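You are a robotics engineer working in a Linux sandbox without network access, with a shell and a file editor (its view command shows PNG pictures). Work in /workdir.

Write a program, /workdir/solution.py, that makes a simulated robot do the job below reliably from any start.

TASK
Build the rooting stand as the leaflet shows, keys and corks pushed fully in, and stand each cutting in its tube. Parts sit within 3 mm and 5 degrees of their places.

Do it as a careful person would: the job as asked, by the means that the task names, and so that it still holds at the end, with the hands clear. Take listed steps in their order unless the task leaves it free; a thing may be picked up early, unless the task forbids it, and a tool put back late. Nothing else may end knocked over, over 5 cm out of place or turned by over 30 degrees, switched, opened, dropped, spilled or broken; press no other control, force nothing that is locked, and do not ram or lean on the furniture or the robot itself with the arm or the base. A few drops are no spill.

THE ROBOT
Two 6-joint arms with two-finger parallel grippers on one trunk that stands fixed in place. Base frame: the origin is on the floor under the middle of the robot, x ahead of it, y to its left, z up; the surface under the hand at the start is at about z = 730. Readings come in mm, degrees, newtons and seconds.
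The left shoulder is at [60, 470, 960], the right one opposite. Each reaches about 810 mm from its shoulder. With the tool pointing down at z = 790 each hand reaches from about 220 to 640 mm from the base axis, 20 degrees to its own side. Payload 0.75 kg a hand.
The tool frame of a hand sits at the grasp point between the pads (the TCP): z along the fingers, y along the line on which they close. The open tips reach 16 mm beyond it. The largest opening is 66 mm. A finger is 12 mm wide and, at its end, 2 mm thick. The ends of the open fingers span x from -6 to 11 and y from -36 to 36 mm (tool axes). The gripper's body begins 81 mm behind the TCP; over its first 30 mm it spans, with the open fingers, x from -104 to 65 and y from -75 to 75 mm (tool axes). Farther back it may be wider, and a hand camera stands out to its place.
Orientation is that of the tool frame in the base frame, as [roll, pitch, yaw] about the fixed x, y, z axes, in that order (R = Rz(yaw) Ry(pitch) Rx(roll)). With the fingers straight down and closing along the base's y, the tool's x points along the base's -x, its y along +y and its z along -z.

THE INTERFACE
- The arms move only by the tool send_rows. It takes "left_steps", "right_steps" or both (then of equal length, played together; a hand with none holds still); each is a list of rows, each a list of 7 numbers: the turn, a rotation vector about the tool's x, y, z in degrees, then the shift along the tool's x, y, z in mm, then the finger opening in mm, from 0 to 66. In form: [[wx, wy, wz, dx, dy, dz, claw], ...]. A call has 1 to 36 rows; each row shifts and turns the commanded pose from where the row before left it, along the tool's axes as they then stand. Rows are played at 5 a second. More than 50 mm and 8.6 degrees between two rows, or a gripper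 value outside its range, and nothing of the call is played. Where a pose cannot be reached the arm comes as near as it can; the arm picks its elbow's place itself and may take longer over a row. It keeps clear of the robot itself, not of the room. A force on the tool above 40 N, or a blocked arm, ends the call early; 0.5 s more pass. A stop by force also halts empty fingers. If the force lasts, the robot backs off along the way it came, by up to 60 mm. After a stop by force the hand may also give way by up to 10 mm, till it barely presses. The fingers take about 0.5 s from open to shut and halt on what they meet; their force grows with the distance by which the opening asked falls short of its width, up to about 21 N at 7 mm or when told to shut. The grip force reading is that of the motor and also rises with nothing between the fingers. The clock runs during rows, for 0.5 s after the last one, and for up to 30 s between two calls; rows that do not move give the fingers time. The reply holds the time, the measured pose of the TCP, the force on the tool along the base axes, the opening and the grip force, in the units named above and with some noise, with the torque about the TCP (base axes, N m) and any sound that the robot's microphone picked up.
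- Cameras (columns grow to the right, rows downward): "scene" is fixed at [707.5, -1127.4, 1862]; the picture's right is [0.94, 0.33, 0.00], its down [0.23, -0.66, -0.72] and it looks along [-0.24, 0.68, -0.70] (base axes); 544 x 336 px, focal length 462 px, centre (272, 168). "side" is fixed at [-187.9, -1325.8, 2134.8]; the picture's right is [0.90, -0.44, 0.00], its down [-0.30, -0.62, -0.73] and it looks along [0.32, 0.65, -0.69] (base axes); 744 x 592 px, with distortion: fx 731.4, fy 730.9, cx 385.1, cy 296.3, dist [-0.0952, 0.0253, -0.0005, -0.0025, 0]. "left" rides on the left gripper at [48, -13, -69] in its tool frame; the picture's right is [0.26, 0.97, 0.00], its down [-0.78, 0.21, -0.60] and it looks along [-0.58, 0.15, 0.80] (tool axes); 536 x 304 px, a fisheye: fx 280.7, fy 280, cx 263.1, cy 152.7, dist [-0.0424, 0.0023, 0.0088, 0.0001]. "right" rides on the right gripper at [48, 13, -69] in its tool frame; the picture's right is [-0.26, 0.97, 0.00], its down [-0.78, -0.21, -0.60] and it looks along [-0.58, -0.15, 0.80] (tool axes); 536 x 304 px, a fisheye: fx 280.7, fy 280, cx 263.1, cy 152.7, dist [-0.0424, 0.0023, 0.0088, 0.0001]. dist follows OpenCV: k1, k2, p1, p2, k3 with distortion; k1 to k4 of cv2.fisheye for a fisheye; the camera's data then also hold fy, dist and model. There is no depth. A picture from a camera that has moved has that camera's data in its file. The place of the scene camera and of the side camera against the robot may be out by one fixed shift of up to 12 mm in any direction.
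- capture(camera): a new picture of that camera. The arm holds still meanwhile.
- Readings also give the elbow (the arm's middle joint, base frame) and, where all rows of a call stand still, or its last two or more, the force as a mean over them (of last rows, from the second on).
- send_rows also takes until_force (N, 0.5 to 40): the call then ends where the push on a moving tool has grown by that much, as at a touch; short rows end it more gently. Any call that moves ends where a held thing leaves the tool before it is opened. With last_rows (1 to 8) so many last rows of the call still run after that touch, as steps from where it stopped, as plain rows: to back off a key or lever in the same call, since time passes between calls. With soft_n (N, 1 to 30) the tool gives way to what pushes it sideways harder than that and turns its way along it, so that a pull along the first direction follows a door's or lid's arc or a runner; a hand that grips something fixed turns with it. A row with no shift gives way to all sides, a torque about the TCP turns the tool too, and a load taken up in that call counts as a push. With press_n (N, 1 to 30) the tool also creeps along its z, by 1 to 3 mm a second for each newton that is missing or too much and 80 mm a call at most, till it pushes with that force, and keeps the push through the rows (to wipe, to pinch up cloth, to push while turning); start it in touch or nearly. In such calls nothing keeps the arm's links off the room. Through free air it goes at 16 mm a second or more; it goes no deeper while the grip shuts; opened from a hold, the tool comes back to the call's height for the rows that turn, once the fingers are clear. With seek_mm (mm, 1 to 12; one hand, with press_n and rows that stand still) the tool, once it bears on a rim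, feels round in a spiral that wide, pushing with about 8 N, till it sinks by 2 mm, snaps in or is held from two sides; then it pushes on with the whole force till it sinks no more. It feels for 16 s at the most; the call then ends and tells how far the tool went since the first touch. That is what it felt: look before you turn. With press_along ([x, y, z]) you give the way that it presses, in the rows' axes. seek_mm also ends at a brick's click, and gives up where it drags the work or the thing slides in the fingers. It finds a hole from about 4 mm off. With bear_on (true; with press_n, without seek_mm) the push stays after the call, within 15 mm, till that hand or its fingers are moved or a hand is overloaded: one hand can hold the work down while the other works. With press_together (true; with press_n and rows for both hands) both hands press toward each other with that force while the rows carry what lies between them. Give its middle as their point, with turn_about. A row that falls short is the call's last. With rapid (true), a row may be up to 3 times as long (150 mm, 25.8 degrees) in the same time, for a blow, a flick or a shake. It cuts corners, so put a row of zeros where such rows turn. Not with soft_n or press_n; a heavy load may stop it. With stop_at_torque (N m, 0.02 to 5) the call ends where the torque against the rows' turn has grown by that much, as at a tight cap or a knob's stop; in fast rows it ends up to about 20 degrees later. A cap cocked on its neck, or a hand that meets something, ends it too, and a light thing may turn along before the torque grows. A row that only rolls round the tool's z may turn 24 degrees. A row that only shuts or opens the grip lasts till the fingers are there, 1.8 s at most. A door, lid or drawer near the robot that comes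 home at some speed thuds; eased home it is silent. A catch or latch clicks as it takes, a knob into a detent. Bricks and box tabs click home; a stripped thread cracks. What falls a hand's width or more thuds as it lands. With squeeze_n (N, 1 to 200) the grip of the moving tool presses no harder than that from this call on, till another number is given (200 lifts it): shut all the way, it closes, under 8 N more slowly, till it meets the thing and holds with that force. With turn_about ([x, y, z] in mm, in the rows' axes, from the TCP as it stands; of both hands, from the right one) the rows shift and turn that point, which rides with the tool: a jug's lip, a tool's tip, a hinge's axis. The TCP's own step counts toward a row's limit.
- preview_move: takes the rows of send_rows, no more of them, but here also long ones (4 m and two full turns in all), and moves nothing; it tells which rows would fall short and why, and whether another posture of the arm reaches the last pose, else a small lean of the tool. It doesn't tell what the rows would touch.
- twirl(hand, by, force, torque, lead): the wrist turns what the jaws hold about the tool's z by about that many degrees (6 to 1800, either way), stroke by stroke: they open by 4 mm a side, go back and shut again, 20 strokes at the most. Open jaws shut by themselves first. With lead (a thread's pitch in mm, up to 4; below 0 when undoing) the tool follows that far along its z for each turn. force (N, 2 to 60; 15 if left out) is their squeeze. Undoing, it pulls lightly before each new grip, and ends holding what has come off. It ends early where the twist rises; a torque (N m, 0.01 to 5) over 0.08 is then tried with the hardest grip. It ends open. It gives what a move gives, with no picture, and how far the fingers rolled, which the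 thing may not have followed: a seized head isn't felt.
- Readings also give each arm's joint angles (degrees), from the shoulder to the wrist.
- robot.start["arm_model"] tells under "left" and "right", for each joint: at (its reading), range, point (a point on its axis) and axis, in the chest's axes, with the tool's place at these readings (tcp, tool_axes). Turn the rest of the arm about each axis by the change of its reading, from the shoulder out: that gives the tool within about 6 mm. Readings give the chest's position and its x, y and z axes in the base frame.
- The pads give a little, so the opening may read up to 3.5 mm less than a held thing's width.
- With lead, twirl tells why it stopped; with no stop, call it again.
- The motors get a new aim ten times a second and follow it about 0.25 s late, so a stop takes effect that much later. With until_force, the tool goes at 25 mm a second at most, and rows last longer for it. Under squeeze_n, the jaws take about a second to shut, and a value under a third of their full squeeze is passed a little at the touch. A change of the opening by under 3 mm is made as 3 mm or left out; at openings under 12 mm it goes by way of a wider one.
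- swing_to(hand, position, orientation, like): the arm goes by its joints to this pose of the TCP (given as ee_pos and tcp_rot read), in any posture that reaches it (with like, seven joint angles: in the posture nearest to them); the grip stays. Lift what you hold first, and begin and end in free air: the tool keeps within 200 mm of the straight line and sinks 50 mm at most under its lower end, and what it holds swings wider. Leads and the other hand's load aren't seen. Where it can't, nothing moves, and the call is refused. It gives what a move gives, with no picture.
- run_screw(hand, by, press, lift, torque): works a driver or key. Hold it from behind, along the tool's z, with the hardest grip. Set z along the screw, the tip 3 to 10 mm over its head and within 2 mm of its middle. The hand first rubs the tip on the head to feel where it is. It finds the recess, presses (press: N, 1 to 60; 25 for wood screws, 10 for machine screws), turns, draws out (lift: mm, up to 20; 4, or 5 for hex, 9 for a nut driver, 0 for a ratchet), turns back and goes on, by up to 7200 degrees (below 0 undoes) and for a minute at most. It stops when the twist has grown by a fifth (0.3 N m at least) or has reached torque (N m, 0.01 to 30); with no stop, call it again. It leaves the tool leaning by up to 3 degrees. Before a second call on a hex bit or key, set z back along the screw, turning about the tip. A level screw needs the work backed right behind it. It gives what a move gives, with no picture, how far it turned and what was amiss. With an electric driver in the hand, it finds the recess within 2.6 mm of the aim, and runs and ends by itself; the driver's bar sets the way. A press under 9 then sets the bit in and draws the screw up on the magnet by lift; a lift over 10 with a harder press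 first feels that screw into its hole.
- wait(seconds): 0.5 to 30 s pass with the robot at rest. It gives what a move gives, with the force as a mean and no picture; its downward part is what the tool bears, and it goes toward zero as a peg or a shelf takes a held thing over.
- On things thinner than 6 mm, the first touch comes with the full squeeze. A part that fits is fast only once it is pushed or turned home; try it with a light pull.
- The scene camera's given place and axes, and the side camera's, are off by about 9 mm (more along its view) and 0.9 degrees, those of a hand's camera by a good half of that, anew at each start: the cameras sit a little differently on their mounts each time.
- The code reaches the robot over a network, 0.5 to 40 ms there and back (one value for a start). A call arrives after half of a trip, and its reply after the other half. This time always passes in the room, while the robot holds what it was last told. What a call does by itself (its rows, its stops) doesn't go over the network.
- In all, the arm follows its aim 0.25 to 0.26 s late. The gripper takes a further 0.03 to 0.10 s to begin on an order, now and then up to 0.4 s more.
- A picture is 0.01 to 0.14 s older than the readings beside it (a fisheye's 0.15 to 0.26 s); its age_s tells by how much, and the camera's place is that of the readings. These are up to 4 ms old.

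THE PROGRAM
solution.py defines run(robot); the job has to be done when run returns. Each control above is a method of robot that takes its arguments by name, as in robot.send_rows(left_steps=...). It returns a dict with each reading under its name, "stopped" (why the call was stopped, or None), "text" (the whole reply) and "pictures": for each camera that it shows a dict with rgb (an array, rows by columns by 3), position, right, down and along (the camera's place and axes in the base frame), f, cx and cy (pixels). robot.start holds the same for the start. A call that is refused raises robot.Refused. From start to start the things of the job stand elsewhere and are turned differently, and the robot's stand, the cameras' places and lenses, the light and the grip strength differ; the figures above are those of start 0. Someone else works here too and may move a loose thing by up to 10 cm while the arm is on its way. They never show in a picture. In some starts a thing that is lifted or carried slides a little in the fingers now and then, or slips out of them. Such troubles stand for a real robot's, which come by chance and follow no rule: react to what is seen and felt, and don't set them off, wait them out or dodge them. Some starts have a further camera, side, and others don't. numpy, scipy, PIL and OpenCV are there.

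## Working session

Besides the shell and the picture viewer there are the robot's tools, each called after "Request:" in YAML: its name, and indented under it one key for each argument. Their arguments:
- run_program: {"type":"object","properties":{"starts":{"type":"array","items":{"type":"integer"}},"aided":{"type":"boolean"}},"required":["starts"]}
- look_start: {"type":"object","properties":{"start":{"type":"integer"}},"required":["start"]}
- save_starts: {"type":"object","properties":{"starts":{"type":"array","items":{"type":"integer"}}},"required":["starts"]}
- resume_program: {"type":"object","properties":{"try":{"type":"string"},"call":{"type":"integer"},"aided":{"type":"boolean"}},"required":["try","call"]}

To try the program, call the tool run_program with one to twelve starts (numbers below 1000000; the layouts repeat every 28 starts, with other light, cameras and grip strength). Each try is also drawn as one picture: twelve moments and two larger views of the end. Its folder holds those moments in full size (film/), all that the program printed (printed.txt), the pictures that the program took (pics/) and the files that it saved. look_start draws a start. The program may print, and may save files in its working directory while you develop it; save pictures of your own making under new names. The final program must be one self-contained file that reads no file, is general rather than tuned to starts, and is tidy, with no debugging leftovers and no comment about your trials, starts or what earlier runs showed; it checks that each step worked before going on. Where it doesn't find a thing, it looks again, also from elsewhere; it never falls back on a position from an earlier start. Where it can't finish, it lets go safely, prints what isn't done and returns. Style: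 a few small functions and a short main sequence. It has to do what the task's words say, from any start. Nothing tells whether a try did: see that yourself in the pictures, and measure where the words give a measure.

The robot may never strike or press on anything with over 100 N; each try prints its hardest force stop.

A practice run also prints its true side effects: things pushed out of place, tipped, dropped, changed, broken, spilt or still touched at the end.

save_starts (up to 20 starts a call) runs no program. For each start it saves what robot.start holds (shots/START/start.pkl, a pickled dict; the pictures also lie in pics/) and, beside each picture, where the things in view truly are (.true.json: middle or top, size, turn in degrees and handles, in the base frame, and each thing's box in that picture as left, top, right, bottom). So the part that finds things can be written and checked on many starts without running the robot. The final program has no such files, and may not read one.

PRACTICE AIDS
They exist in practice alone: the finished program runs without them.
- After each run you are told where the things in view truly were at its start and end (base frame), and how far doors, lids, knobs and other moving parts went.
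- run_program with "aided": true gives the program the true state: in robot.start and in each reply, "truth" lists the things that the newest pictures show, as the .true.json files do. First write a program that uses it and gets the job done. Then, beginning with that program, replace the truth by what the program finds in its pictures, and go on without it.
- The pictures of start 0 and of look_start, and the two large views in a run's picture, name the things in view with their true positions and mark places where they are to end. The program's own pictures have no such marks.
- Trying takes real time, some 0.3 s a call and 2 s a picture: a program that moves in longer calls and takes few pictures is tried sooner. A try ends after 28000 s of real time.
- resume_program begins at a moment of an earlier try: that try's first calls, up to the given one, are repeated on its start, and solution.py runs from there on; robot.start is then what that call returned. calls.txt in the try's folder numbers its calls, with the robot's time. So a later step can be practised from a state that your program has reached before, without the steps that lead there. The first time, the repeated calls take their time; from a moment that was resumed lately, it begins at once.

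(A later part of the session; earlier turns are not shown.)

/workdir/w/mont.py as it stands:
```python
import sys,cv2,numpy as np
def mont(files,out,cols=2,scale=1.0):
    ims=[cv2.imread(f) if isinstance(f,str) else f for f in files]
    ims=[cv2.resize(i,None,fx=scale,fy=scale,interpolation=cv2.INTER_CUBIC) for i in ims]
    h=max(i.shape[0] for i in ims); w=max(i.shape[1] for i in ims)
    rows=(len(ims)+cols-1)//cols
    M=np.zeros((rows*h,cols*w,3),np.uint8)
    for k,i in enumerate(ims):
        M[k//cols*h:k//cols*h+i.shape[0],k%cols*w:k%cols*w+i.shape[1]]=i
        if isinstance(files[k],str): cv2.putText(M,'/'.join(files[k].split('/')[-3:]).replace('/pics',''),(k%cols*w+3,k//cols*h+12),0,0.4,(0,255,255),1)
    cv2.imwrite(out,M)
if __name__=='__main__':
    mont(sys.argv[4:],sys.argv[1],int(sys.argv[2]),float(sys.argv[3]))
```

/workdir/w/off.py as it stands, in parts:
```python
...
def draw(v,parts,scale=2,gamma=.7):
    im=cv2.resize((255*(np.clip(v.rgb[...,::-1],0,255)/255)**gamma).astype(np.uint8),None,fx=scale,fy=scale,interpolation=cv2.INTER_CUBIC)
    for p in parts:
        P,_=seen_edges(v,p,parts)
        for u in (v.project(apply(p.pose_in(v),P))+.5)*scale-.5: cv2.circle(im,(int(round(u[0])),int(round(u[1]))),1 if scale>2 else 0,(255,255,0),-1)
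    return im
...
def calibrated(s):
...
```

```bash
cd /workdir; cat src/c_view.py src/d_arm.py
```

```text
# ---------------------------------------------------------------- pictures

class View:
    """A hand camera's picture, with the chain of poses that leads to the hand."""

    def __init__(self, picture, arm):
        self.arm, self.opening = arm, arm.width
        self.hand_slack = Slack(.4, .1)
        self.hand_chain = [*arm.chain, self.hand_slack]
        self.chain = [*self.hand_chain, *arm.mount]
        self.focal = np.array([picture["f"], picture["fy"]])
        self.centre = np.array([picture["cx"], picture["cy"]])
        self.lens = np.r_[picture["dist"][::-1], 1]
        self.rgb = cv2.GaussianBlur(picture["rgb"].astype(np.float32), (0, 0), .6)
        self.update()
        self.mask_fingers()

    def update(self):
        self.pose = follow(self.chain)[0]
        self.hand = follow(self.hand_chain)[0]
        self.eye = self.pose[:3, 3]

    def mask_fingers(self):
        """Marks the pixels that neither a finger nor the picture's border spoils."""
        self.free = np.zeros(self.rgb.shape[:2], np.uint8)
        self.free[4:-4, 4:-4] = 1
        for M, piece in itertools.product(finger_poses(self.opening), FINGER_PIECES):
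            pixels = self.project(apply(self.hand @ M, piece))
            cv2.fillConvexPoly(self.free, cv2.convexHull(pixels.round().astype(np.int32)), 0)
        self.free = cv2.erode(self.free, np.ones((7, 7), np.uint8))

    def project(self, points):
        C = (points - self.eye) @ self.pose[:3, :3]
        r = np.hypot(C[..., 0], C[..., 1]) + 1e-9
        a = np.minimum(np.arctan2(r, C[..., 2]), 1.5)
        return C[..., :2] * (a * np.polyval(self.lens, a * a) / r)[..., None] * self.focal + self.centre

    def ray(self, pixels):
        u = (pixels - self.centre) / self.focal
        a = bent = norm(u, axis=-1, keepdims=True)
        for _ in range(5):
            a = bent / np.polyval(self.lens, a * a)
        return np.concatenate([unit(u) * np.sin(a), np.cos(a)], -1) @ self.pose[:3, :3].T

    def normals(self, points, directions):
        """Pixels of edge points, and the picture directions across the edges."""
        pixels = self.project(points)
        return pixels, unit(self.project(points + .2 * directions) - pixels)[..., ::-1] * [1, -1]

    def edge_offsets(self, pixels, across, reach):
        """How far across each expected edge the picture has one, and how sure that is."""
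        s = np.linspace(-1, 1, 25) * max(3.5, 2.5 * reach)
        line = pixels[:, None] + across[:, None] * s[:, None]
        colours = sum(sample(self.rgb, line + t * across[:, None, ::-1] * [1, -1]) for t in (-1.3, 0, 1.3)) / 3
        slope = norm(colours[:, 2:] - colours[:, :-2], axis=2) / (s[2] - s[0])
        a, b, c = slope[:, :-2], slope[:, 1:-1], slope[:, 2:]
        at = s[2:-2] + (s[1] - s[0]) * np.clip((a - c) / np.minimum(2 * (a - 2 * b + c), -1e-9), -1, 1)
        contrast = (b / (colours[:, 2:-2].mean(2) + 25)) ** 2
        weight = ((b > a) & (b >= c)) * contrast / (contrast + .007) * np.exp(-.5 * (at / reach) ** 2)
        total = weight.sum(1) + 1e-9
        return (weight * at).sum(1) / total, total / (total + .15)


def sample(image, pixels):
    """The image's values at any array of pixels; zero outside."""
    flat = np.zeros((-(-pixels[..., 0].size // 1024), 1024, 2), np.float32)
    flat.reshape(-1, 2)[:pixels[..., 0].size] = pixels.reshape(-1, 2)
    values = cv2.remap(image, flat, None, cv2.INTER_LINEAR).reshape(-1, *image.shape[2:])
    return values[:pixels[..., 0].size].reshape(*pixels.shape[:-1], *image.shape[2:])


def seen_edges(view, part, others):
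    """The part's edge points and directions that nothing hides in this view."""
    M = part.pose_in(view)
    P, D = part.solid.outline(apply(inv(M), view.eye))
    keep = sample(view.free, view.project(apply(M, P))) > 0 if part.kind is not FINGER else P[:, 2] > -28
    for other in others:
        if keep.any() and not other.kind.glass:
            back = inv(other.pose_in(view))
            keep[keep] = ~other.solid.hides(apply(back @ M, P[keep]), apply(back, view.eye))
    return P[keep], D[keep]


def adjust(views, parts, slacks, others=(), reaches=(3, 2, 2, 1.5, 1.5, 1, 1, 1)):
    """Sets the slacks so that the parts' edges meet those in the pictures; gives each part's match (0 to 1)."""
    columns = {s: slice(6 * i, 6 * i + 6) for i, s in enumerate(slacks)}
    spread = np.concatenate([s.spread for s in slacks]) + 1e-6
    for step, reach in enumerate(reaches):
        if step % 3 == 0:
            edges = {(v, p): seen_edges(v, p, {*parts, *others}) for v in views for p in parts}
        H, g = np.diag(spread ** -2), -np.concatenate([s.x for s in slacks]) / spread ** 2
        found = {p: [np.zeros(3)] for p in parts}
        for (view, part), (P, D) in edges.items():
            if len(P) < 6:
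                continue
            M, part_frames = follow(part.chain_in(view))
            P = apply(M, P)
            pixels, across = view.normals(P, D @ M[:3, :3].T)
            offset, weight = view.edge_offsets(pixels, across, reach)
            found[part].append(weight * np.exp(-.5 * offset ** 2))
            pull = np.stack([((view.project(P + e) - pixels) * across).sum(1) for e in np.eye(3) * .01], 1) / .01
            A = np.zeros((6, len(g)))
            for sign, frames in ((1, part_frames), (-1, follow(view.chain)[1])):
                for slack in frames.keys() & columns.keys():
                    A[:, columns[slack]] += sign * adjoint(frames[slack])
            J = np.c_[pull, np.cross(P, pull)]
            weighted = J.T * weight / (1 + reach) ** 2
            H += A.T @ (weighted @ J) @ A
            g += A.T @ (weighted @ offset)
        change = np.linalg.solve(H * spread * spread[:, None], g * spread) * spread
        for slack in slacks:
            slack.x = slack.x + change[columns[slack]]
        for view in views:
            view.update()
    return {p: np.concatenate(w).mean() for p, w in found.items()}


# ---------------------------------------------------------------- arms

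SHOULDERS = {"left": (60.3, 469.7, 959.8), "right": (60.3, -469.7, 959.8)}
LINKS = ((0, 0, 0), (0, 0, 0), (59.5, 0, 300), (0, 0, 299.7), (0, 0, 0), (0, 0, 199.6))
AXES = (2, 1, 1, 2, 1, 2)
JOINT_LOW = np.radians([-120, -60, 24, -130, 12, -170])
JOINT_HIGH = np.radians([120, 66, 165, 130, 122, 170])
JOINT_PLAY = np.radians([.1, .85, .4, .2, .2, .2])


def tool_pose(side, joints):
    M = shift(*SHOULDERS[side])
    for i, (link, axis) in enumerate(zip(LINKS, AXES)):
        M = M @ shift(*link) @ spin(axis, joints[..., i])
    return M


def joints_for(side, M):
    """Joint angles for tool poses; a pose out of reach gives a straight elbow."""
    x, y, z = np.moveaxis(M[..., :3, 3] - LINKS[5][2] * M[..., :3, 2] - SHOULDERS[side], -1, 0)
    upper, fore, crook = norm(LINKS[2]), LINKS[3][2], np.arctan2(LINKS[2][0], LINKS[2][2])
    bend = np.arccos(np.clip((x * x + y * y + z * z - upper ** 2 - fore ** 2) / (2 * upper * fore), -1, 1))
    waist = np.arctan2(y, x)
    lean = np.arctan2(np.hypot(x, y), z) - np.arctan2(fore * np.sin(bend), upper + fore * np.cos(bend))
    W = spin(1, -lean - bend) @ spin(2, -waist) @ M
    return np.stack([waist, lean - crook, bend + crook, np.arctan2(W[..., 1, 2], W[..., 0, 2]),
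                     np.arccos(np.clip(W[..., 2, 2], -1, 1)), np.arctan2(W[..., 2, 1], -W[..., 2, 0])], -1)


def camera_pose(picture):
    axes = np.c_[picture["right"], picture["down"], picture["along"]]
    return pose(Rotation.from_matrix(axes).as_matrix(), picture["position"])


class Arm:
    """One arm. Its poses are true ones: the joints' readings plus offsets that the pictures give."""

    def __init__(self, robot, side):
        self.robot, self.side = robot, side
        self.footing = Slack(2, .2)
        self.offsets = [Slack(0, np.eye(3)[axis] * d) for axis, d in zip(AXES, (1, .5, .5, 2, 2, 3))]
        self.mount = [inv(self.read_pose(robot.start)) @ camera_pose(robot.start["pictures"][side]), Slack(5, .4)]
        self.take(robot.start)
        self.aim, self.lag, self.opening = self.reading, np.zeros(6), 66

    def read_pose(self, reply):
        rotation = Rotation.from_euler("xyz", reply[f"{self.side}_tcp_rot"], degrees=True)
        return pose(rotation.as_matrix(), reply[f"{self.side}_ee_pos"])

    def take(self, reply):
        self.reading = joints_for(self.side, self.read_pose(reply))
        self.force = np.array(reply[f"{self.side}_contact_force"])
        self.width = reply[f"{self.side}_gripper_width"]

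    @property
    def joints(self):
        return self.reading + [s.x.sum() for s in self.offsets]

    @property
    def pose(self):
        return tool_pose(self.side, self.joints)

    @property
    def chain(self):
        links = [(shift(*link) @ spin(axis, q), s) for link, axis, q, s in zip(LINKS, AXES, self.reading, self.offsets)]
        return [shift(*SHOULDERS[self.side]), self.footing, *itertools.chain(*links)]

    def look(self):
        picture = self.robot.capture(camera=self.side)["pictures"][self.side]
        self.reading = joints_for(self.side, camera_pose(picture) @ inv(self.mount[0]))
        return View(picture, self)

    def send(self, aims, **options):
        """Plays a row for each of these aims of the joints; tells whether all were played."""
        for start in range(0, len(aims), 36):
            poses = tool_pose(self.side, np.array([self.aim, *aims[start:start + 36]]))
            rows = [np.r_[rotvec(D) / DEG, D[:3, 3], self.opening].tolist() for D in inv(poses[:-1]) @ poses[1:]]
            reply = self.robot.send_rows(**{f"{self.side}_steps": rows}, **options)
            self.take(reply)
            self.aim = aims[start:start + 36][-1]
            if reply["stopped"] or "out of reach" in reply["text"] or "press_n" in options:
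                self.aim = self.reading - self.lag
                return False
        return True

    def follow(self, path, touching=False, **options):
        """Goes through joint angles, leading each joint by the play of its friction."""
        path = np.array([self.joints, *path])
        earlier = path[np.maximum(np.arange(1, len(path)) - 4, 0)]
        lead = JOINT_PLAY * np.clip((path[1:] - earlier) / (.1 * DEG), -1, 1)
        aims = path[1:] + self.reading - self.joints - self.lag + lead
        done = self.send([*aims, aims[-1]], **options)
        if done and not touching:
            self.lag += .5 * (self.reading - self.aim + lead[-1] - self.lag) * abs(lead[-1]) / JOINT_PLAY
            self.lag = np.clip(self.lag, *(self.reading - self.aim + 1.5 * s * JOINT_PLAY for s in (-1, 1)))
        return done

    def line(self, target, step=10, **options):
        """Goes straight to a pose of the tool."""
        start, D = self.pose, inv(self.pose) @ target
        count = int(max(norm(D[:3, 3]) / step, norm(rotvec(D)) / (4 * DEG))) + 1
        poses = [start @ pose(rotvec(D) * t, D[:3, 3] * t) for t in np.arange(1, count + 1) / count]
        return self.follow(joints_for(self.side, np.array(poses)), **options)

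    def grip(self, opening, **options):
        self.opening = float(np.clip(opening, 0, 66))
        self.send([self.aim] * 4, **options)


def sweep(side, corners, step=28):
    """Joint angles in small steps along straight lines in joint space."""
    path = []
    for a, b in zip(corners, corners[1:]):
        M = tool_pose(side, np.linspace(a, b, 11))
        D = inv(M[:-1]) @ M[1:]
        pace = max(max(norm(d[:3, 3]) / step, norm(rotvec(d)) / (6 * DEG)) for d in D)
        path += list(np.linspace(a, b, int(max(10 * pace, abs(b - a).max() / (6 * DEG))) + 2)[1:])
```

```bash
cd /workdir; cat w/x_survey.py w/rec.py w/off.py w/c2.py w/build.py
```

```text
import sys; sys.path.insert(0,'/workdir/w'); import rec
SURVEY=np.radians([[15,5,95,15,45,-150],[20,25,70,-15,80,-135],[30,35,45,0,95,-135],[55,10,95,-30,55,-150],[45,15,80,-30,70,-60],[30,15,75,30,65,-30],[10,-15,115,15,95,15],[60,40,40,0,115,30],[40,5,95,0,65,60],[60,40,50,-15,55,135],[40,45,35,15,85,105],[5,15,90,30,50,135]])
PARK=np.radians([-20,-15,100,0,85,0])
MIRROR={'left':np.array([-1,1,1,-1,1,-1]),'right':1}
def run(robot):
    robot=rec.Rec(robot); arms=[Arm(robot,s) for s in SHOULDERS]
    for a in arms: a.follow(sweep(a.side,[a.joints,PARK*MIRROR[a.side]]))
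    for a in arms:
        E=[]
        for q in SURVEY*MIRROR[a.side]:
            a.follow(sweep(a.side,[a.joints,q])); robot.capture(camera=a.side); E.append((a.joints-q)/DEG)
        a.follow(sweep(a.side,[a.joints,PARK*MIRROR[a.side]]))
        print(np.sqrt(np.mean(np.square(E),0)).round(2))
import pickle,time,cv2,numpy as np
def pack(r):
    r=dict(r); r['pictures']={k:dict(p,rgb=cv2.imencode('.png',p['rgb'])[1]) for k,p in (r.get('pictures') or {}).items()}; return r
def unpack(r):
    r=dict(r); r['pictures']={k:dict(p,rgb=cv2.imdecode(p['rgb'],1)) for k,p in r['pictures'].items()}; return r
class Rec:
    def __init__(s,robot): s.robot=robot; s.start=robot.start; s.Refused=robot.Refused; s.f=open('rec.pkl','wb'); s.n=0; s.last=robot.start; s.truth={}; s.log('start',{},robot.start)
    def log(s,name,kw,r): pickle.dump((name,kw,pack(r)),s.f); s.f.flush()
    def __getattr__(s,name):
        def call(**kw):
            r=getattr(s.robot,name)(**kw); s.n+=1; s.log(name,kw,r); s.last=r; return r
        return call
def load(run):
    out=[]
    with open(f'/workdir/runs/{run}/rec.pkl','rb') as f:
        while True:
            try: out.append(pickle.load(f))
            except EOFError: return out
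# offline helpers
import sys,pickle,time,types,os,glob; sys.path.insert(0,'/workdir/w')
import rec,build
from mont import mont
exec(compile(build.source(),'solution_src','exec'))
np.set_printoptions(precision=2,suppress=True,linewidth=170)
class Stub:
    def __init__(s,start): s.start=start
    def capture(s,camera): return s.next
KN={'stand base':BASE,'wide rail':WIDE_RAIL,'narrow rail':NARROW_RAIL,'stand upright':UPRIGHT,'tenon key':KEY,'rooting tube':TUBE,'cork collar':CORK,**{k.name:k for k in CUTTINGS}}
def survey_run(s): return sorted(glob.glob(f'/workdir/runs/00[789]_start{s}'))[-1].split('/')[-1]
def load_views(run,n=None):
    L=rec.load(run); robot=Stub(rec.unpack(L[0][2])); arms={s:Arm(robot,s) for s in SHOULDERS}; views=[]; truth={}
    for name,kw,r in L[1:]:
        if name=='capture':
            robot.next=rec.unpack(r); views.append(arms[kw['camera']].look()); views[-1].truth=r.get('truth')
            for t in r.get('truth') or []: truth[(t['name'],tuple(t['centre']))]=t
            if len(views)==n: break
        elif 'left_ee_pos' in r:
            for a in arms.values(): a.take(r)
    return arms,views,list(truth.values())
def truth_part(t):
    k=KN[t['name']]; c=k.middle if k not in CUTTINGS else (k.bulk.low+k.bulk.high)/2
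    return Part(k,shift(*t['centre'])@turn(z=t['yaw']*DEG)@shift(*-c))
def draw(v,parts,scale=2,gamma=.7):
    im=cv2.resize((255*(np.clip(v.rgb[...,::-1],0,255)/255)**gamma).astype(np.uint8),None,fx=scale,fy=scale,interpolation=cv2.INTER_CUBIC)
    for p in parts:
        P,_=seen_edges(v,p,parts)
        for u in (v.project(apply(p.pose_in(v),P))+.5)*scale-.5: cv2.circle(im,(int(round(u[0])),int(round(u[1]))),1 if scale>2 else 0,(255,255,0),-1)
    return im
def crop(v,parts,c,r=45,scale=4):
    im=draw(v,parts,scale); u=(v.project(np.array(c,float))*scale).astype(int); im=cv2.copyMakeBorder(im,*[r*scale]*4,0)
    return im[max(u[1],0):max(u[1],0)+2*r*scale,max(u[0],0):max(u[0],0)+2*r*scale]
def ortho(v,M,xr,yr,ppm=5,gamma=.7,tick=10):
    x,y=np.meshgrid(np.arange(*xr,1/ppm),np.arange(yr[1],yr[0],-1/ppm)); uv=v.project(apply(M,np.stack([x,y,0*x],-1).reshape(-1,3))).reshape(*x.shape,2).astype(np.float32)
    im=cv2.remap((255*(v.rgb[...,::-1]/255)**gamma).astype(np.uint8),uv[...,0],uv[...,1],cv2.INTER_CUBIC)
    for t in range(int(np.ceil(xr[0]/tick))*tick,int(xr[1]),tick):
        X=int((t-xr[0])*ppm); cv2.line(im,(X,0),(X,8),(255,255,0)); cv2.putText(im,str(t),(X-8,18),0,.3,(255,255,0))
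    for t in range(int(np.ceil(yr[0]/tick))*tick,int(yr[1]),tick):
        Y=int((yr[1]-t)*ppm); cv2.line(im,(0,Y),(8,Y),(255,255,0)); cv2.putText(im,str(t),(10,Y+3),0,.3,(255,255,0))
    return im
def calvec(a): return np.r_[[s.x.sum()/DEG for s in a.offsets],a.mount[1].x[:3],a.mount[1].x[3:]/DEG]
def calibrated(s):
    arms,views,truth=load_views(survey_run(s)); c=pickle.load(open(f'/workdir/w/cal_{s}.pkl','rb'))
    for h,a in arms.items():
        for x,y in zip((*a.offsets,a.mount[1],a.footing),c['cal'][h]): x.x=y
    for v,x in zip(views,c['hs']): v.hand_slack.x=x; v.update(); v.mask_fingers()
    K={k.name:k for k in(*KN.values(),LEFT_MAT,RIGHT_MAT)}; parts=[Part(K[n],M) for n,M in c['parts']]
    b=[p for p in parts if p.kind is BASE][0]; d=b.middle-[t for t in truth if t['name']=='stand base'][0]['centre']
    for t in truth: t['centre']=list(t['centre']+d)
    return arms,views,truth,parts
exec(open('/workdir/w/off.py').read())
BLOCK=Kind('block','wood',Solid([box(-115,115,-38,38,0,20)]))
FOOT=float(os.environ.get('FOOT',1))
def fingers(a):
    out=[]
    for F in finger_poses(a.width):
        p=Part(FINGER,np.eye(4)); p.holder=a; p.links=[F]; out.append(p)
    return out
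def fing_only(a,vs):
    v=vs[0]; keep=v.rgb; x0=a.mount[1].x.copy(); sp=a.mount[1].spread.copy(); v.rgb=np.mean([u.rgb for u in vs],0); a.mount[1].spread[3:]=0
    X=a.mount[0]; a.mount[0]=X@pose(x0[3:]); a.mount[1].x[3:]=0; ch=v.chain; v.chain=[*v.hand_chain,*a.mount]
    m=adjust([v],fingers(a),[a.mount[1]],reaches=(10,8,8,6,6,4,4,3,3,2,2,1,1,1)); d=X[:3,:3]@(a.mount[1].x[:3]-x0[:3])
    a.mount[0]=X; a.mount[1].x=x0; a.mount[1].spread=sp; v.rgb=keep; v.chain=ch; v.update(); return d,np.mean(list(m.values())).round(2)
for s in map(int,sys.argv[1:]):
    rng=np.random.default_rng(s)
    arms,views,truth=load_views(survey_run(s)); t0=time.time(); cs=[x for a in arms.values() for x in(*a.offsets,a.mount[1],a.footing)]
    for a in arms.values(): a.footing.spread*=FOOT
    b=[truth_part(t) for t in truth if t['name']=='stand base'][0]; M0=b.pose; b.put(M0@pose((0,0,rng.normal()*.05),np.r_[rng.normal(size=2)*7,0]),mm=(15,15,.2),degrees=(.02,.02,6))
    b.solid=BLOCK.solid; m1=adjust(views,[b],cs+[b.slack],reaches=np.geomspace(16,4,24))[b]; b.solid=BASE.solid
    for v in views: v.mask_fingers()
    m2=adjust(views,[b],cs+[b.slack],reaches=np.geomspace(5,1.5,18))[b]; t1=time.time()
    c0=[calvec(a) for a in arms.values()]; g=np.array([[450,0,740.],[450,-250,740],[450,250,740]]); U0=[v.project(g) for v in views]
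    parts=[truth_part(t) for t in truth if t['name'] in('stand base','wide rail','narrow rail','stand upright')]
    u=[p for p in parts if p.kind is UPRIGHT]; lm=shift(*(u[0].middle+u[1].middle)[:2]/2,730)@pose(u[0].pose[:3,:3])@turn(z=np.pi/2)@shift(-72,79)
    gc=[t for t in truth if t['name']=='green cutting'][0]; rm=shift(*gc['centre'][:2],730)@turn(z=(gc['yaw']+30)*DEG)@shift(2.7,67.7)
    parts+=[Part(LEFT_MAT,lm),Part(RIGHT_MAT,rm)]; D=b.pose@inv(M0)
    for p in parts: p.put(p.pose,mm=(8,8,.2),degrees=(.02,.02,2) if p.kind is not UPRIGHT else 1); p.slack.x[:3]=D[:3,:3]@M0[:3,3]+D[:3,3]-M0[:3,3]
    sl=cs+[p.slack for p in parts]
    adjust(views,parts,sl,reaches=np.geomspace(5,1.5,18))
    for v in views: v.mask_fingers()
    m=adjust(views,parts,sl+[v.hand_slack for v in views],reaches=(1.5,1,1,1,1,1))
    print(s,'t',round(t1-t0),round(time.time()-t1),round(m1,2),round(m2,2),np.array(list(m.values())),'rough px',np.median([norm(v.project(g)-u,axis=1) for v,u in zip(views,U0)],0),'slack',np.std([v.hand_slack.x for v in views],0)*[1,1,1,57,57,57])
    for a,c in zip(arms.values(),c0): print('  ',calvec(a),a.footing.x*[1,1,1,57,57,57],*fing_only(a,[v for v in views if v.arm is a]))
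    print('  ',np.mean([p.slack.x[:3] for p in parts],0),np.std([p.slack.x[:3] for p in parts],0))
    pickle.dump(dict(cal={h:[x.x for x in(*a.offsets,a.mount[1],a.footing)] for h,a in arms.items()},hs=[v.hand_slack.x for v in views],parts=[(p.kind.name,p.pose) for p in parts]),open(f'w/cal_{s}.pkl','wb'))
import sys,glob
def source(files=None): return ''.join(open(f).read() for f in sorted(glob.glob('/workdir/src/*.py')) if not files or f.split('/')[-1][0] in files)
if __name__=='__main__':
    open('/workdir/solution.py','w').write(source()+''.join('\n\n'+open(f).read() for f in sys.argv[1:]))
```

```bash
cd /workdir; ls start0/pics shots/0 shots/0/pics runs/007_start1 runs/006_start0/pics | head -80; cat w/mont.py w/tab2.py w/show.py; cat shots/0/pics/*scene*.true.json | head -c 2500
```

```text
runs/006_start0/pics:
000_left.json
000_left.png
000_right.json
000_right.png
000_scene.json
000_scene.png
000_side.json
000_side.png
004_left.json
004_left.png
007_left.json
007_left.png
009_left.json
009_left.png
011_left.json
011_left.png
013_left.json
013_left.png
015_left.json
015_left.png
017_left.json
017_left.png
019_left.json
019_left.png
022_left.json
022_left.png
024_left.json
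024_left.png
026_left.json
026_left.png
028_left.json
028_left.png
030_left.json
030_left.png
032_left.json
032_left.png
034_left.json
034_left.png
037_left.json
037_left.png
039_left.json
039_left.png
041_left.json
041_left.png
043_left.json
043_left.png
045_left.json
045_left.png
047_left.json
047_left.png
049_left.json
049_left.png
052_left.json
052_left.png
054_left.json
054_left.png
056_left.json
056_left.png
058_left.json
058_left.png
060_left.json
060_left.png
062_left.json
062_left.png
064_left.json
064_left.png
067_left.json
067_left.png
069_left.json
069_left.png
071_left.json
071_left.png
073_left.json
073_left.png
075_left.json
075_left.png
077_left.json
077_left.png
079_left.json
import sys,cv2,numpy as np
def mont(files,out,cols=2,scale=1.0):
    ims=[cv2.imread(f) if isinstance(f,str) else f for f in files]
    ims=[cv2.resize(i,None,fx=scale,fy=scale,interpolation=cv2.INTER_CUBIC) for i in ims]
    h=max(i.shape[0] for i in ims); w=max(i.shape[1] for i in ims)
    rows=(len(ims)+cols-1)//cols
    M=np.zeros((rows*h,cols*w,3),np.uint8)
    for k,i in enumerate(ims):
        M[k//cols*h:k//cols*h+i.shape[0],k%cols*w:k%cols*w+i.shape[1]]=i
        if isinstance(files[k],str): cv2.putText(M,'/'.join(files[k].split('/')[-3:]).replace('/pics',''),(k%cols*w+3,k//cols*h+12),0,0.4,(0,255,255),1)
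    cv2.imwrite(out,M)
if __name__=='__main__':
    mont(sys.argv[4:],sys.argv[1],int(sys.argv[2]),float(sys.argv[3]))
import json,pickle,glob
def things(s):
    th={}
    for f in glob.glob(f'/workdir/shots/{s}/pics/*.true.json'):
        for t in json.load(open(f))['things']:
            th[(t['name'],tuple(t['centre']))]=t
    return [th[k] for k in sorted(th)]
if __name__=='__main__':
  for s in range(14,28):
    d=pickle.load(open(f'shots/{s}/start.pkl','rb'))
    o=f"{s} {len(d['pictures'])} "
    for t in things(s):
        n=t['name']
        if n in('purple cutting','red cutting','narrow rail'): continue
        n={'cork collar':'C','green cutting':'G','rooting tube':'T','stand base':'B','stand upright':'U','tenon key':'K','wide rail':'W'}[n]
        o+=f" {n}({t['centre'][0]:.0f},{t['centre'][1]:.0f},{t['centre'][2]:.0f}|{t['yaw']:.0f},{t['tilt']})"
    print(o)
import sys,pickle,cv2,numpy as np; sys.path.insert(0,'/workdir/w')
from mont import mont
def pics(run,idx,scale=1,gamma=.75,cols=2,out='/workdir/w/a.png'):
    L=pickle.load(open(f'/workdir/runs/{run}/log.pkl','rb')); ims=[]
    for i in idx:
        p=list(L[i]['pictures'].values())[0]['rgb']; im=(255*(p[...,::-1]/255)**gamma).astype(np.uint8).copy(); cv2.putText(im,str(i),(3,12),0,.45,(0,255,255)); ims.append(im)
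    mont(ims,out,cols,scale)
if __name__=='__main__': pics(sys.argv[1],map(int,sys.argv[4:]),float(sys.argv[2]),cols=int(sys.argv[3]))
{"time_s": 0.0, "things": [{"name": "stand base", "centre": [501.0, 36.0, 740.0], "size": [230.0, 76.0, 20.0], "yaw": -92.0, "tilt": 0, "foot_top_z": [730.0, 750.0], "box": [301, 142, 341, 194]}, {"name": "stand upright", "centre": [468.0, 202.0, 794.0], "size": [12.0, 52.0, 101.0], "yaw": -90.0, "tilt": 0, "foot_top_z": [743.0, 844.0], "box": [318, 112, 333, 134]}, {"name": "tenon key", "centre": [368.0, 151.0, 745.0], "size": [45.0, 14.0, 22.0], "yaw": -69.0, "tilt": 11, "foot_top_z": [729.0, 760.0], "box": [293, 131, 297, 144]}, {"name": "stand upright", "centre": [556.0, 202.0, 794.0], "size": [12.0, 52.0, 101.0], "yaw": -90.0, "tilt": 0, "foot_top_z": [743.0, 844.0], "box": [341, 117, 356, 139]}, {"name": "tenon key", "centre": [258.0, 293.0, 745.0], "size": [45.0, 14.0, 22.0], "yaw": -166.0, "tilt": 13, "foot_top_z": [729.0, 761.0], "box": [273, 106, 285, 114]}, {"name": "wide rail", "centre": [470.0, 354.0, 743.0], "size": [230.0, 54.0, 10.0], "yaw": 0.0, "tilt": 0, "foot_top_z": [738.0, 748.0], "box": [305, 101, 365, 122]}, {"name": "narrow rail", "centre": [470.0, 274.0, 743.0], "size": [230.0, 44.0, 10.0], "yaw": 0.0, "tilt": 0, "foot_top_z": [738.0, 748.0], "box": [299, 114, 360, 134]}, {"name": "rooting tube", "centre": [285.0, -250.0, 788.0], "size": [26.0, 26.0, 100.0], "yaw": 83.0, "tilt": 0, "foot_top_z": [738.0, 838.0], "box": [228, 189, 238, 213]}, {"name": "green cutting", "centre": [442.0, -270.0, 830.0], "size": [53.0, 12.0, 174.0], "yaw": -30.0, "tilt": 2, "foot_top_z": [742.0, 917.0], "box": [274, 187, 287, 222]}, {"name": "rooting tube", "centre": [573.0, -190.0, 788.0], "size": [26.0, 26.0, 100.0], "yaw": -12.0, "tilt":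 0, "foot_top_z": [738.0, 838.0], "box": [323, 195, 334, 222]}, {"name": "purple cutting", "centre": [543.0, -268.0, 832.0], "size": [58.0, 9.0, 177.0], "yaw": -30.0, "tilt": 2, "foot_top_z": [742.0, 921.0], "box": [308, 194, 323, 230]}, {"name": "rooting tube", "centre": [525.0, -198.0, 788.0], "size": [26.0, 26.0, 100.0], "yaw": 112.0, "tilt": 0, "foot_top_z": [738.0, 838.0], "box": [307, 194, 317, 220]}, {"name": "red cutting", "centre": [342.0, -270.0, 829.0], "size": [50.0, 11.0, 172.0], "yaw": -30.0, "tilt": 2, "foot_top_z": [742.0, 916.0], "box": [242, 180, 253, 214]}, {"name": "cork collar", "centre": [282.0, -116.0, 748.0], "size": [29.0, 29.0, 21.0], "yaw": 126.0, "tilt": 0, "foot_top_z": [738.0, 759.0], "box": [243, 176, 252, 184]}, {"name": "cork collar", "centre": [371.0, -191.0, 748.0], "size": [29.0, 2
```

View /workdir/start0/pics/000_scene.png

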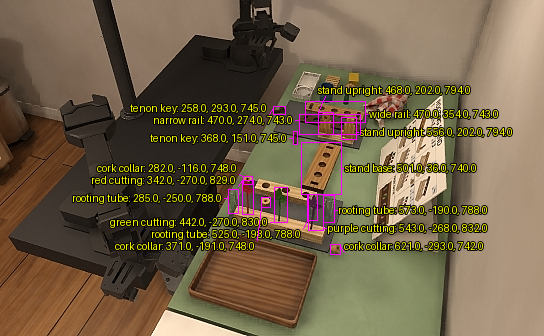

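```bash
cd /workdir; cat > w/v1.py <<'E'
exec(open('/workdir/w/off.py').read())
arms,views,truth,parts=calibrated(int(sys.argv[1]))
ims=[]
for i,v in enumerate(views):
    im=draw(v,[],1); cv2.putText(im,str(i),(3,14),0,.5,(0,255,255)); ims.append(im)
mont(ims,'w/a.png',4,.7)
E
python3 w/v1.py 3
```

```text
(no output)
```

View /workdir/w/a.png

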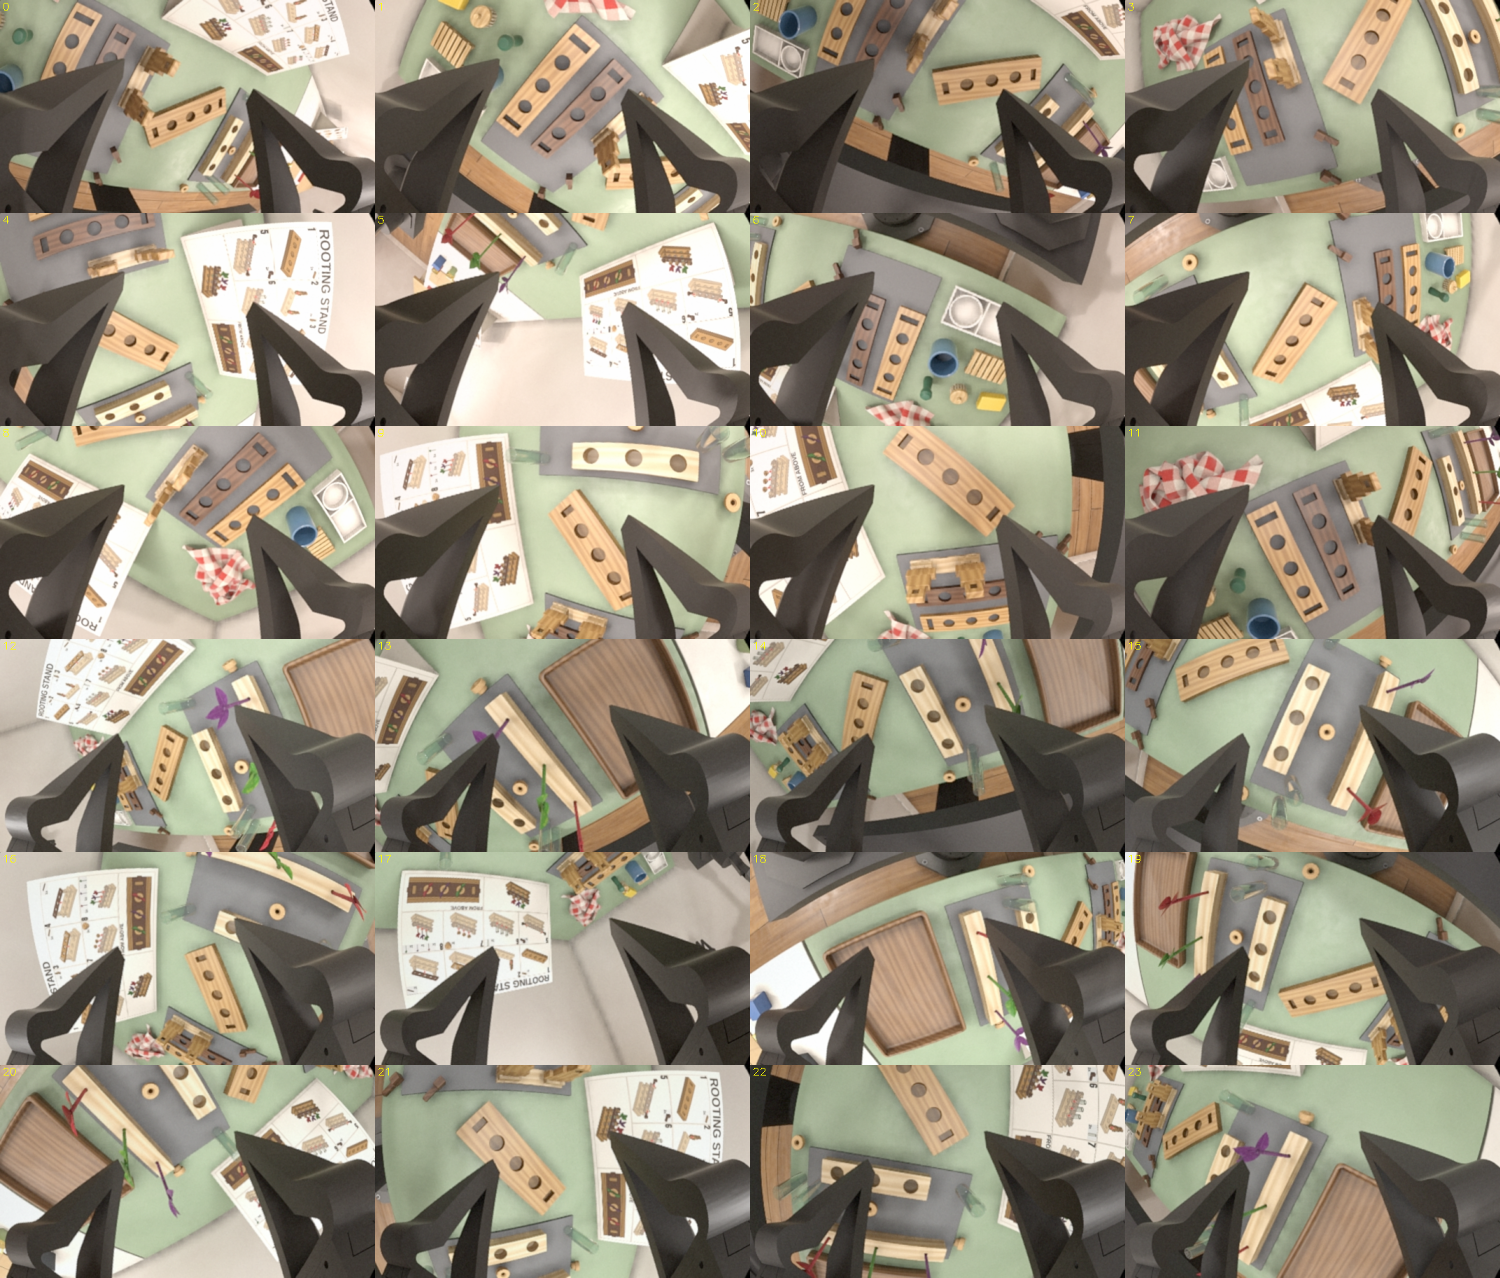

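```bash
cd /workdir; sed -i 's/\[30,15,75,30,65,-30\]/[25,15,80,15,75,15]/; s/print(np.sqrt.*/pass/' w/x_survey.py; python3 w/build.py w/x_survey.py; tail -12 solution.py
```

```text
SURVEY=np.radians([[15,5,95,15,45,-150],[20,25,70,-15,80,-135],[30,35,45,0,95,-135],[55,10,95,-30,55,-150],[45,15,80,-30,70,-60],[25,15,80,15,75,15],[10,-15,115,15,95,15],[60,40,40,0,115,30],[40,5,95,0,65,60],[60,40,50,-15,55,135],[40,45,35,15,85,105],[5,15,90,30,50,135]])
PARK=np.radians([-20,-15,100,0,85,0])
MIRROR={'left':np.array([-1,1,1,-1,1,-1]),'right':1}
def run(robot):
    robot=rec.Rec(robot); arms=[Arm(robot,s) for s in SHOULDERS]
    for a in arms: a.follow(sweep(a.side,[a.joints,PARK*MIRROR[a.side]]))
    for a in arms:
        E=[]
        for q in SURVEY*MIRROR[a.side]:
            a.follow(sweep(a.side,[a.joints,q])); robot.capture(camera=a.side); E.append((a.joints-q)/DEG)
        a.follow(sweep(a.side,[a.joints,PARK*MIRROR[a.side]]))
        pass
```

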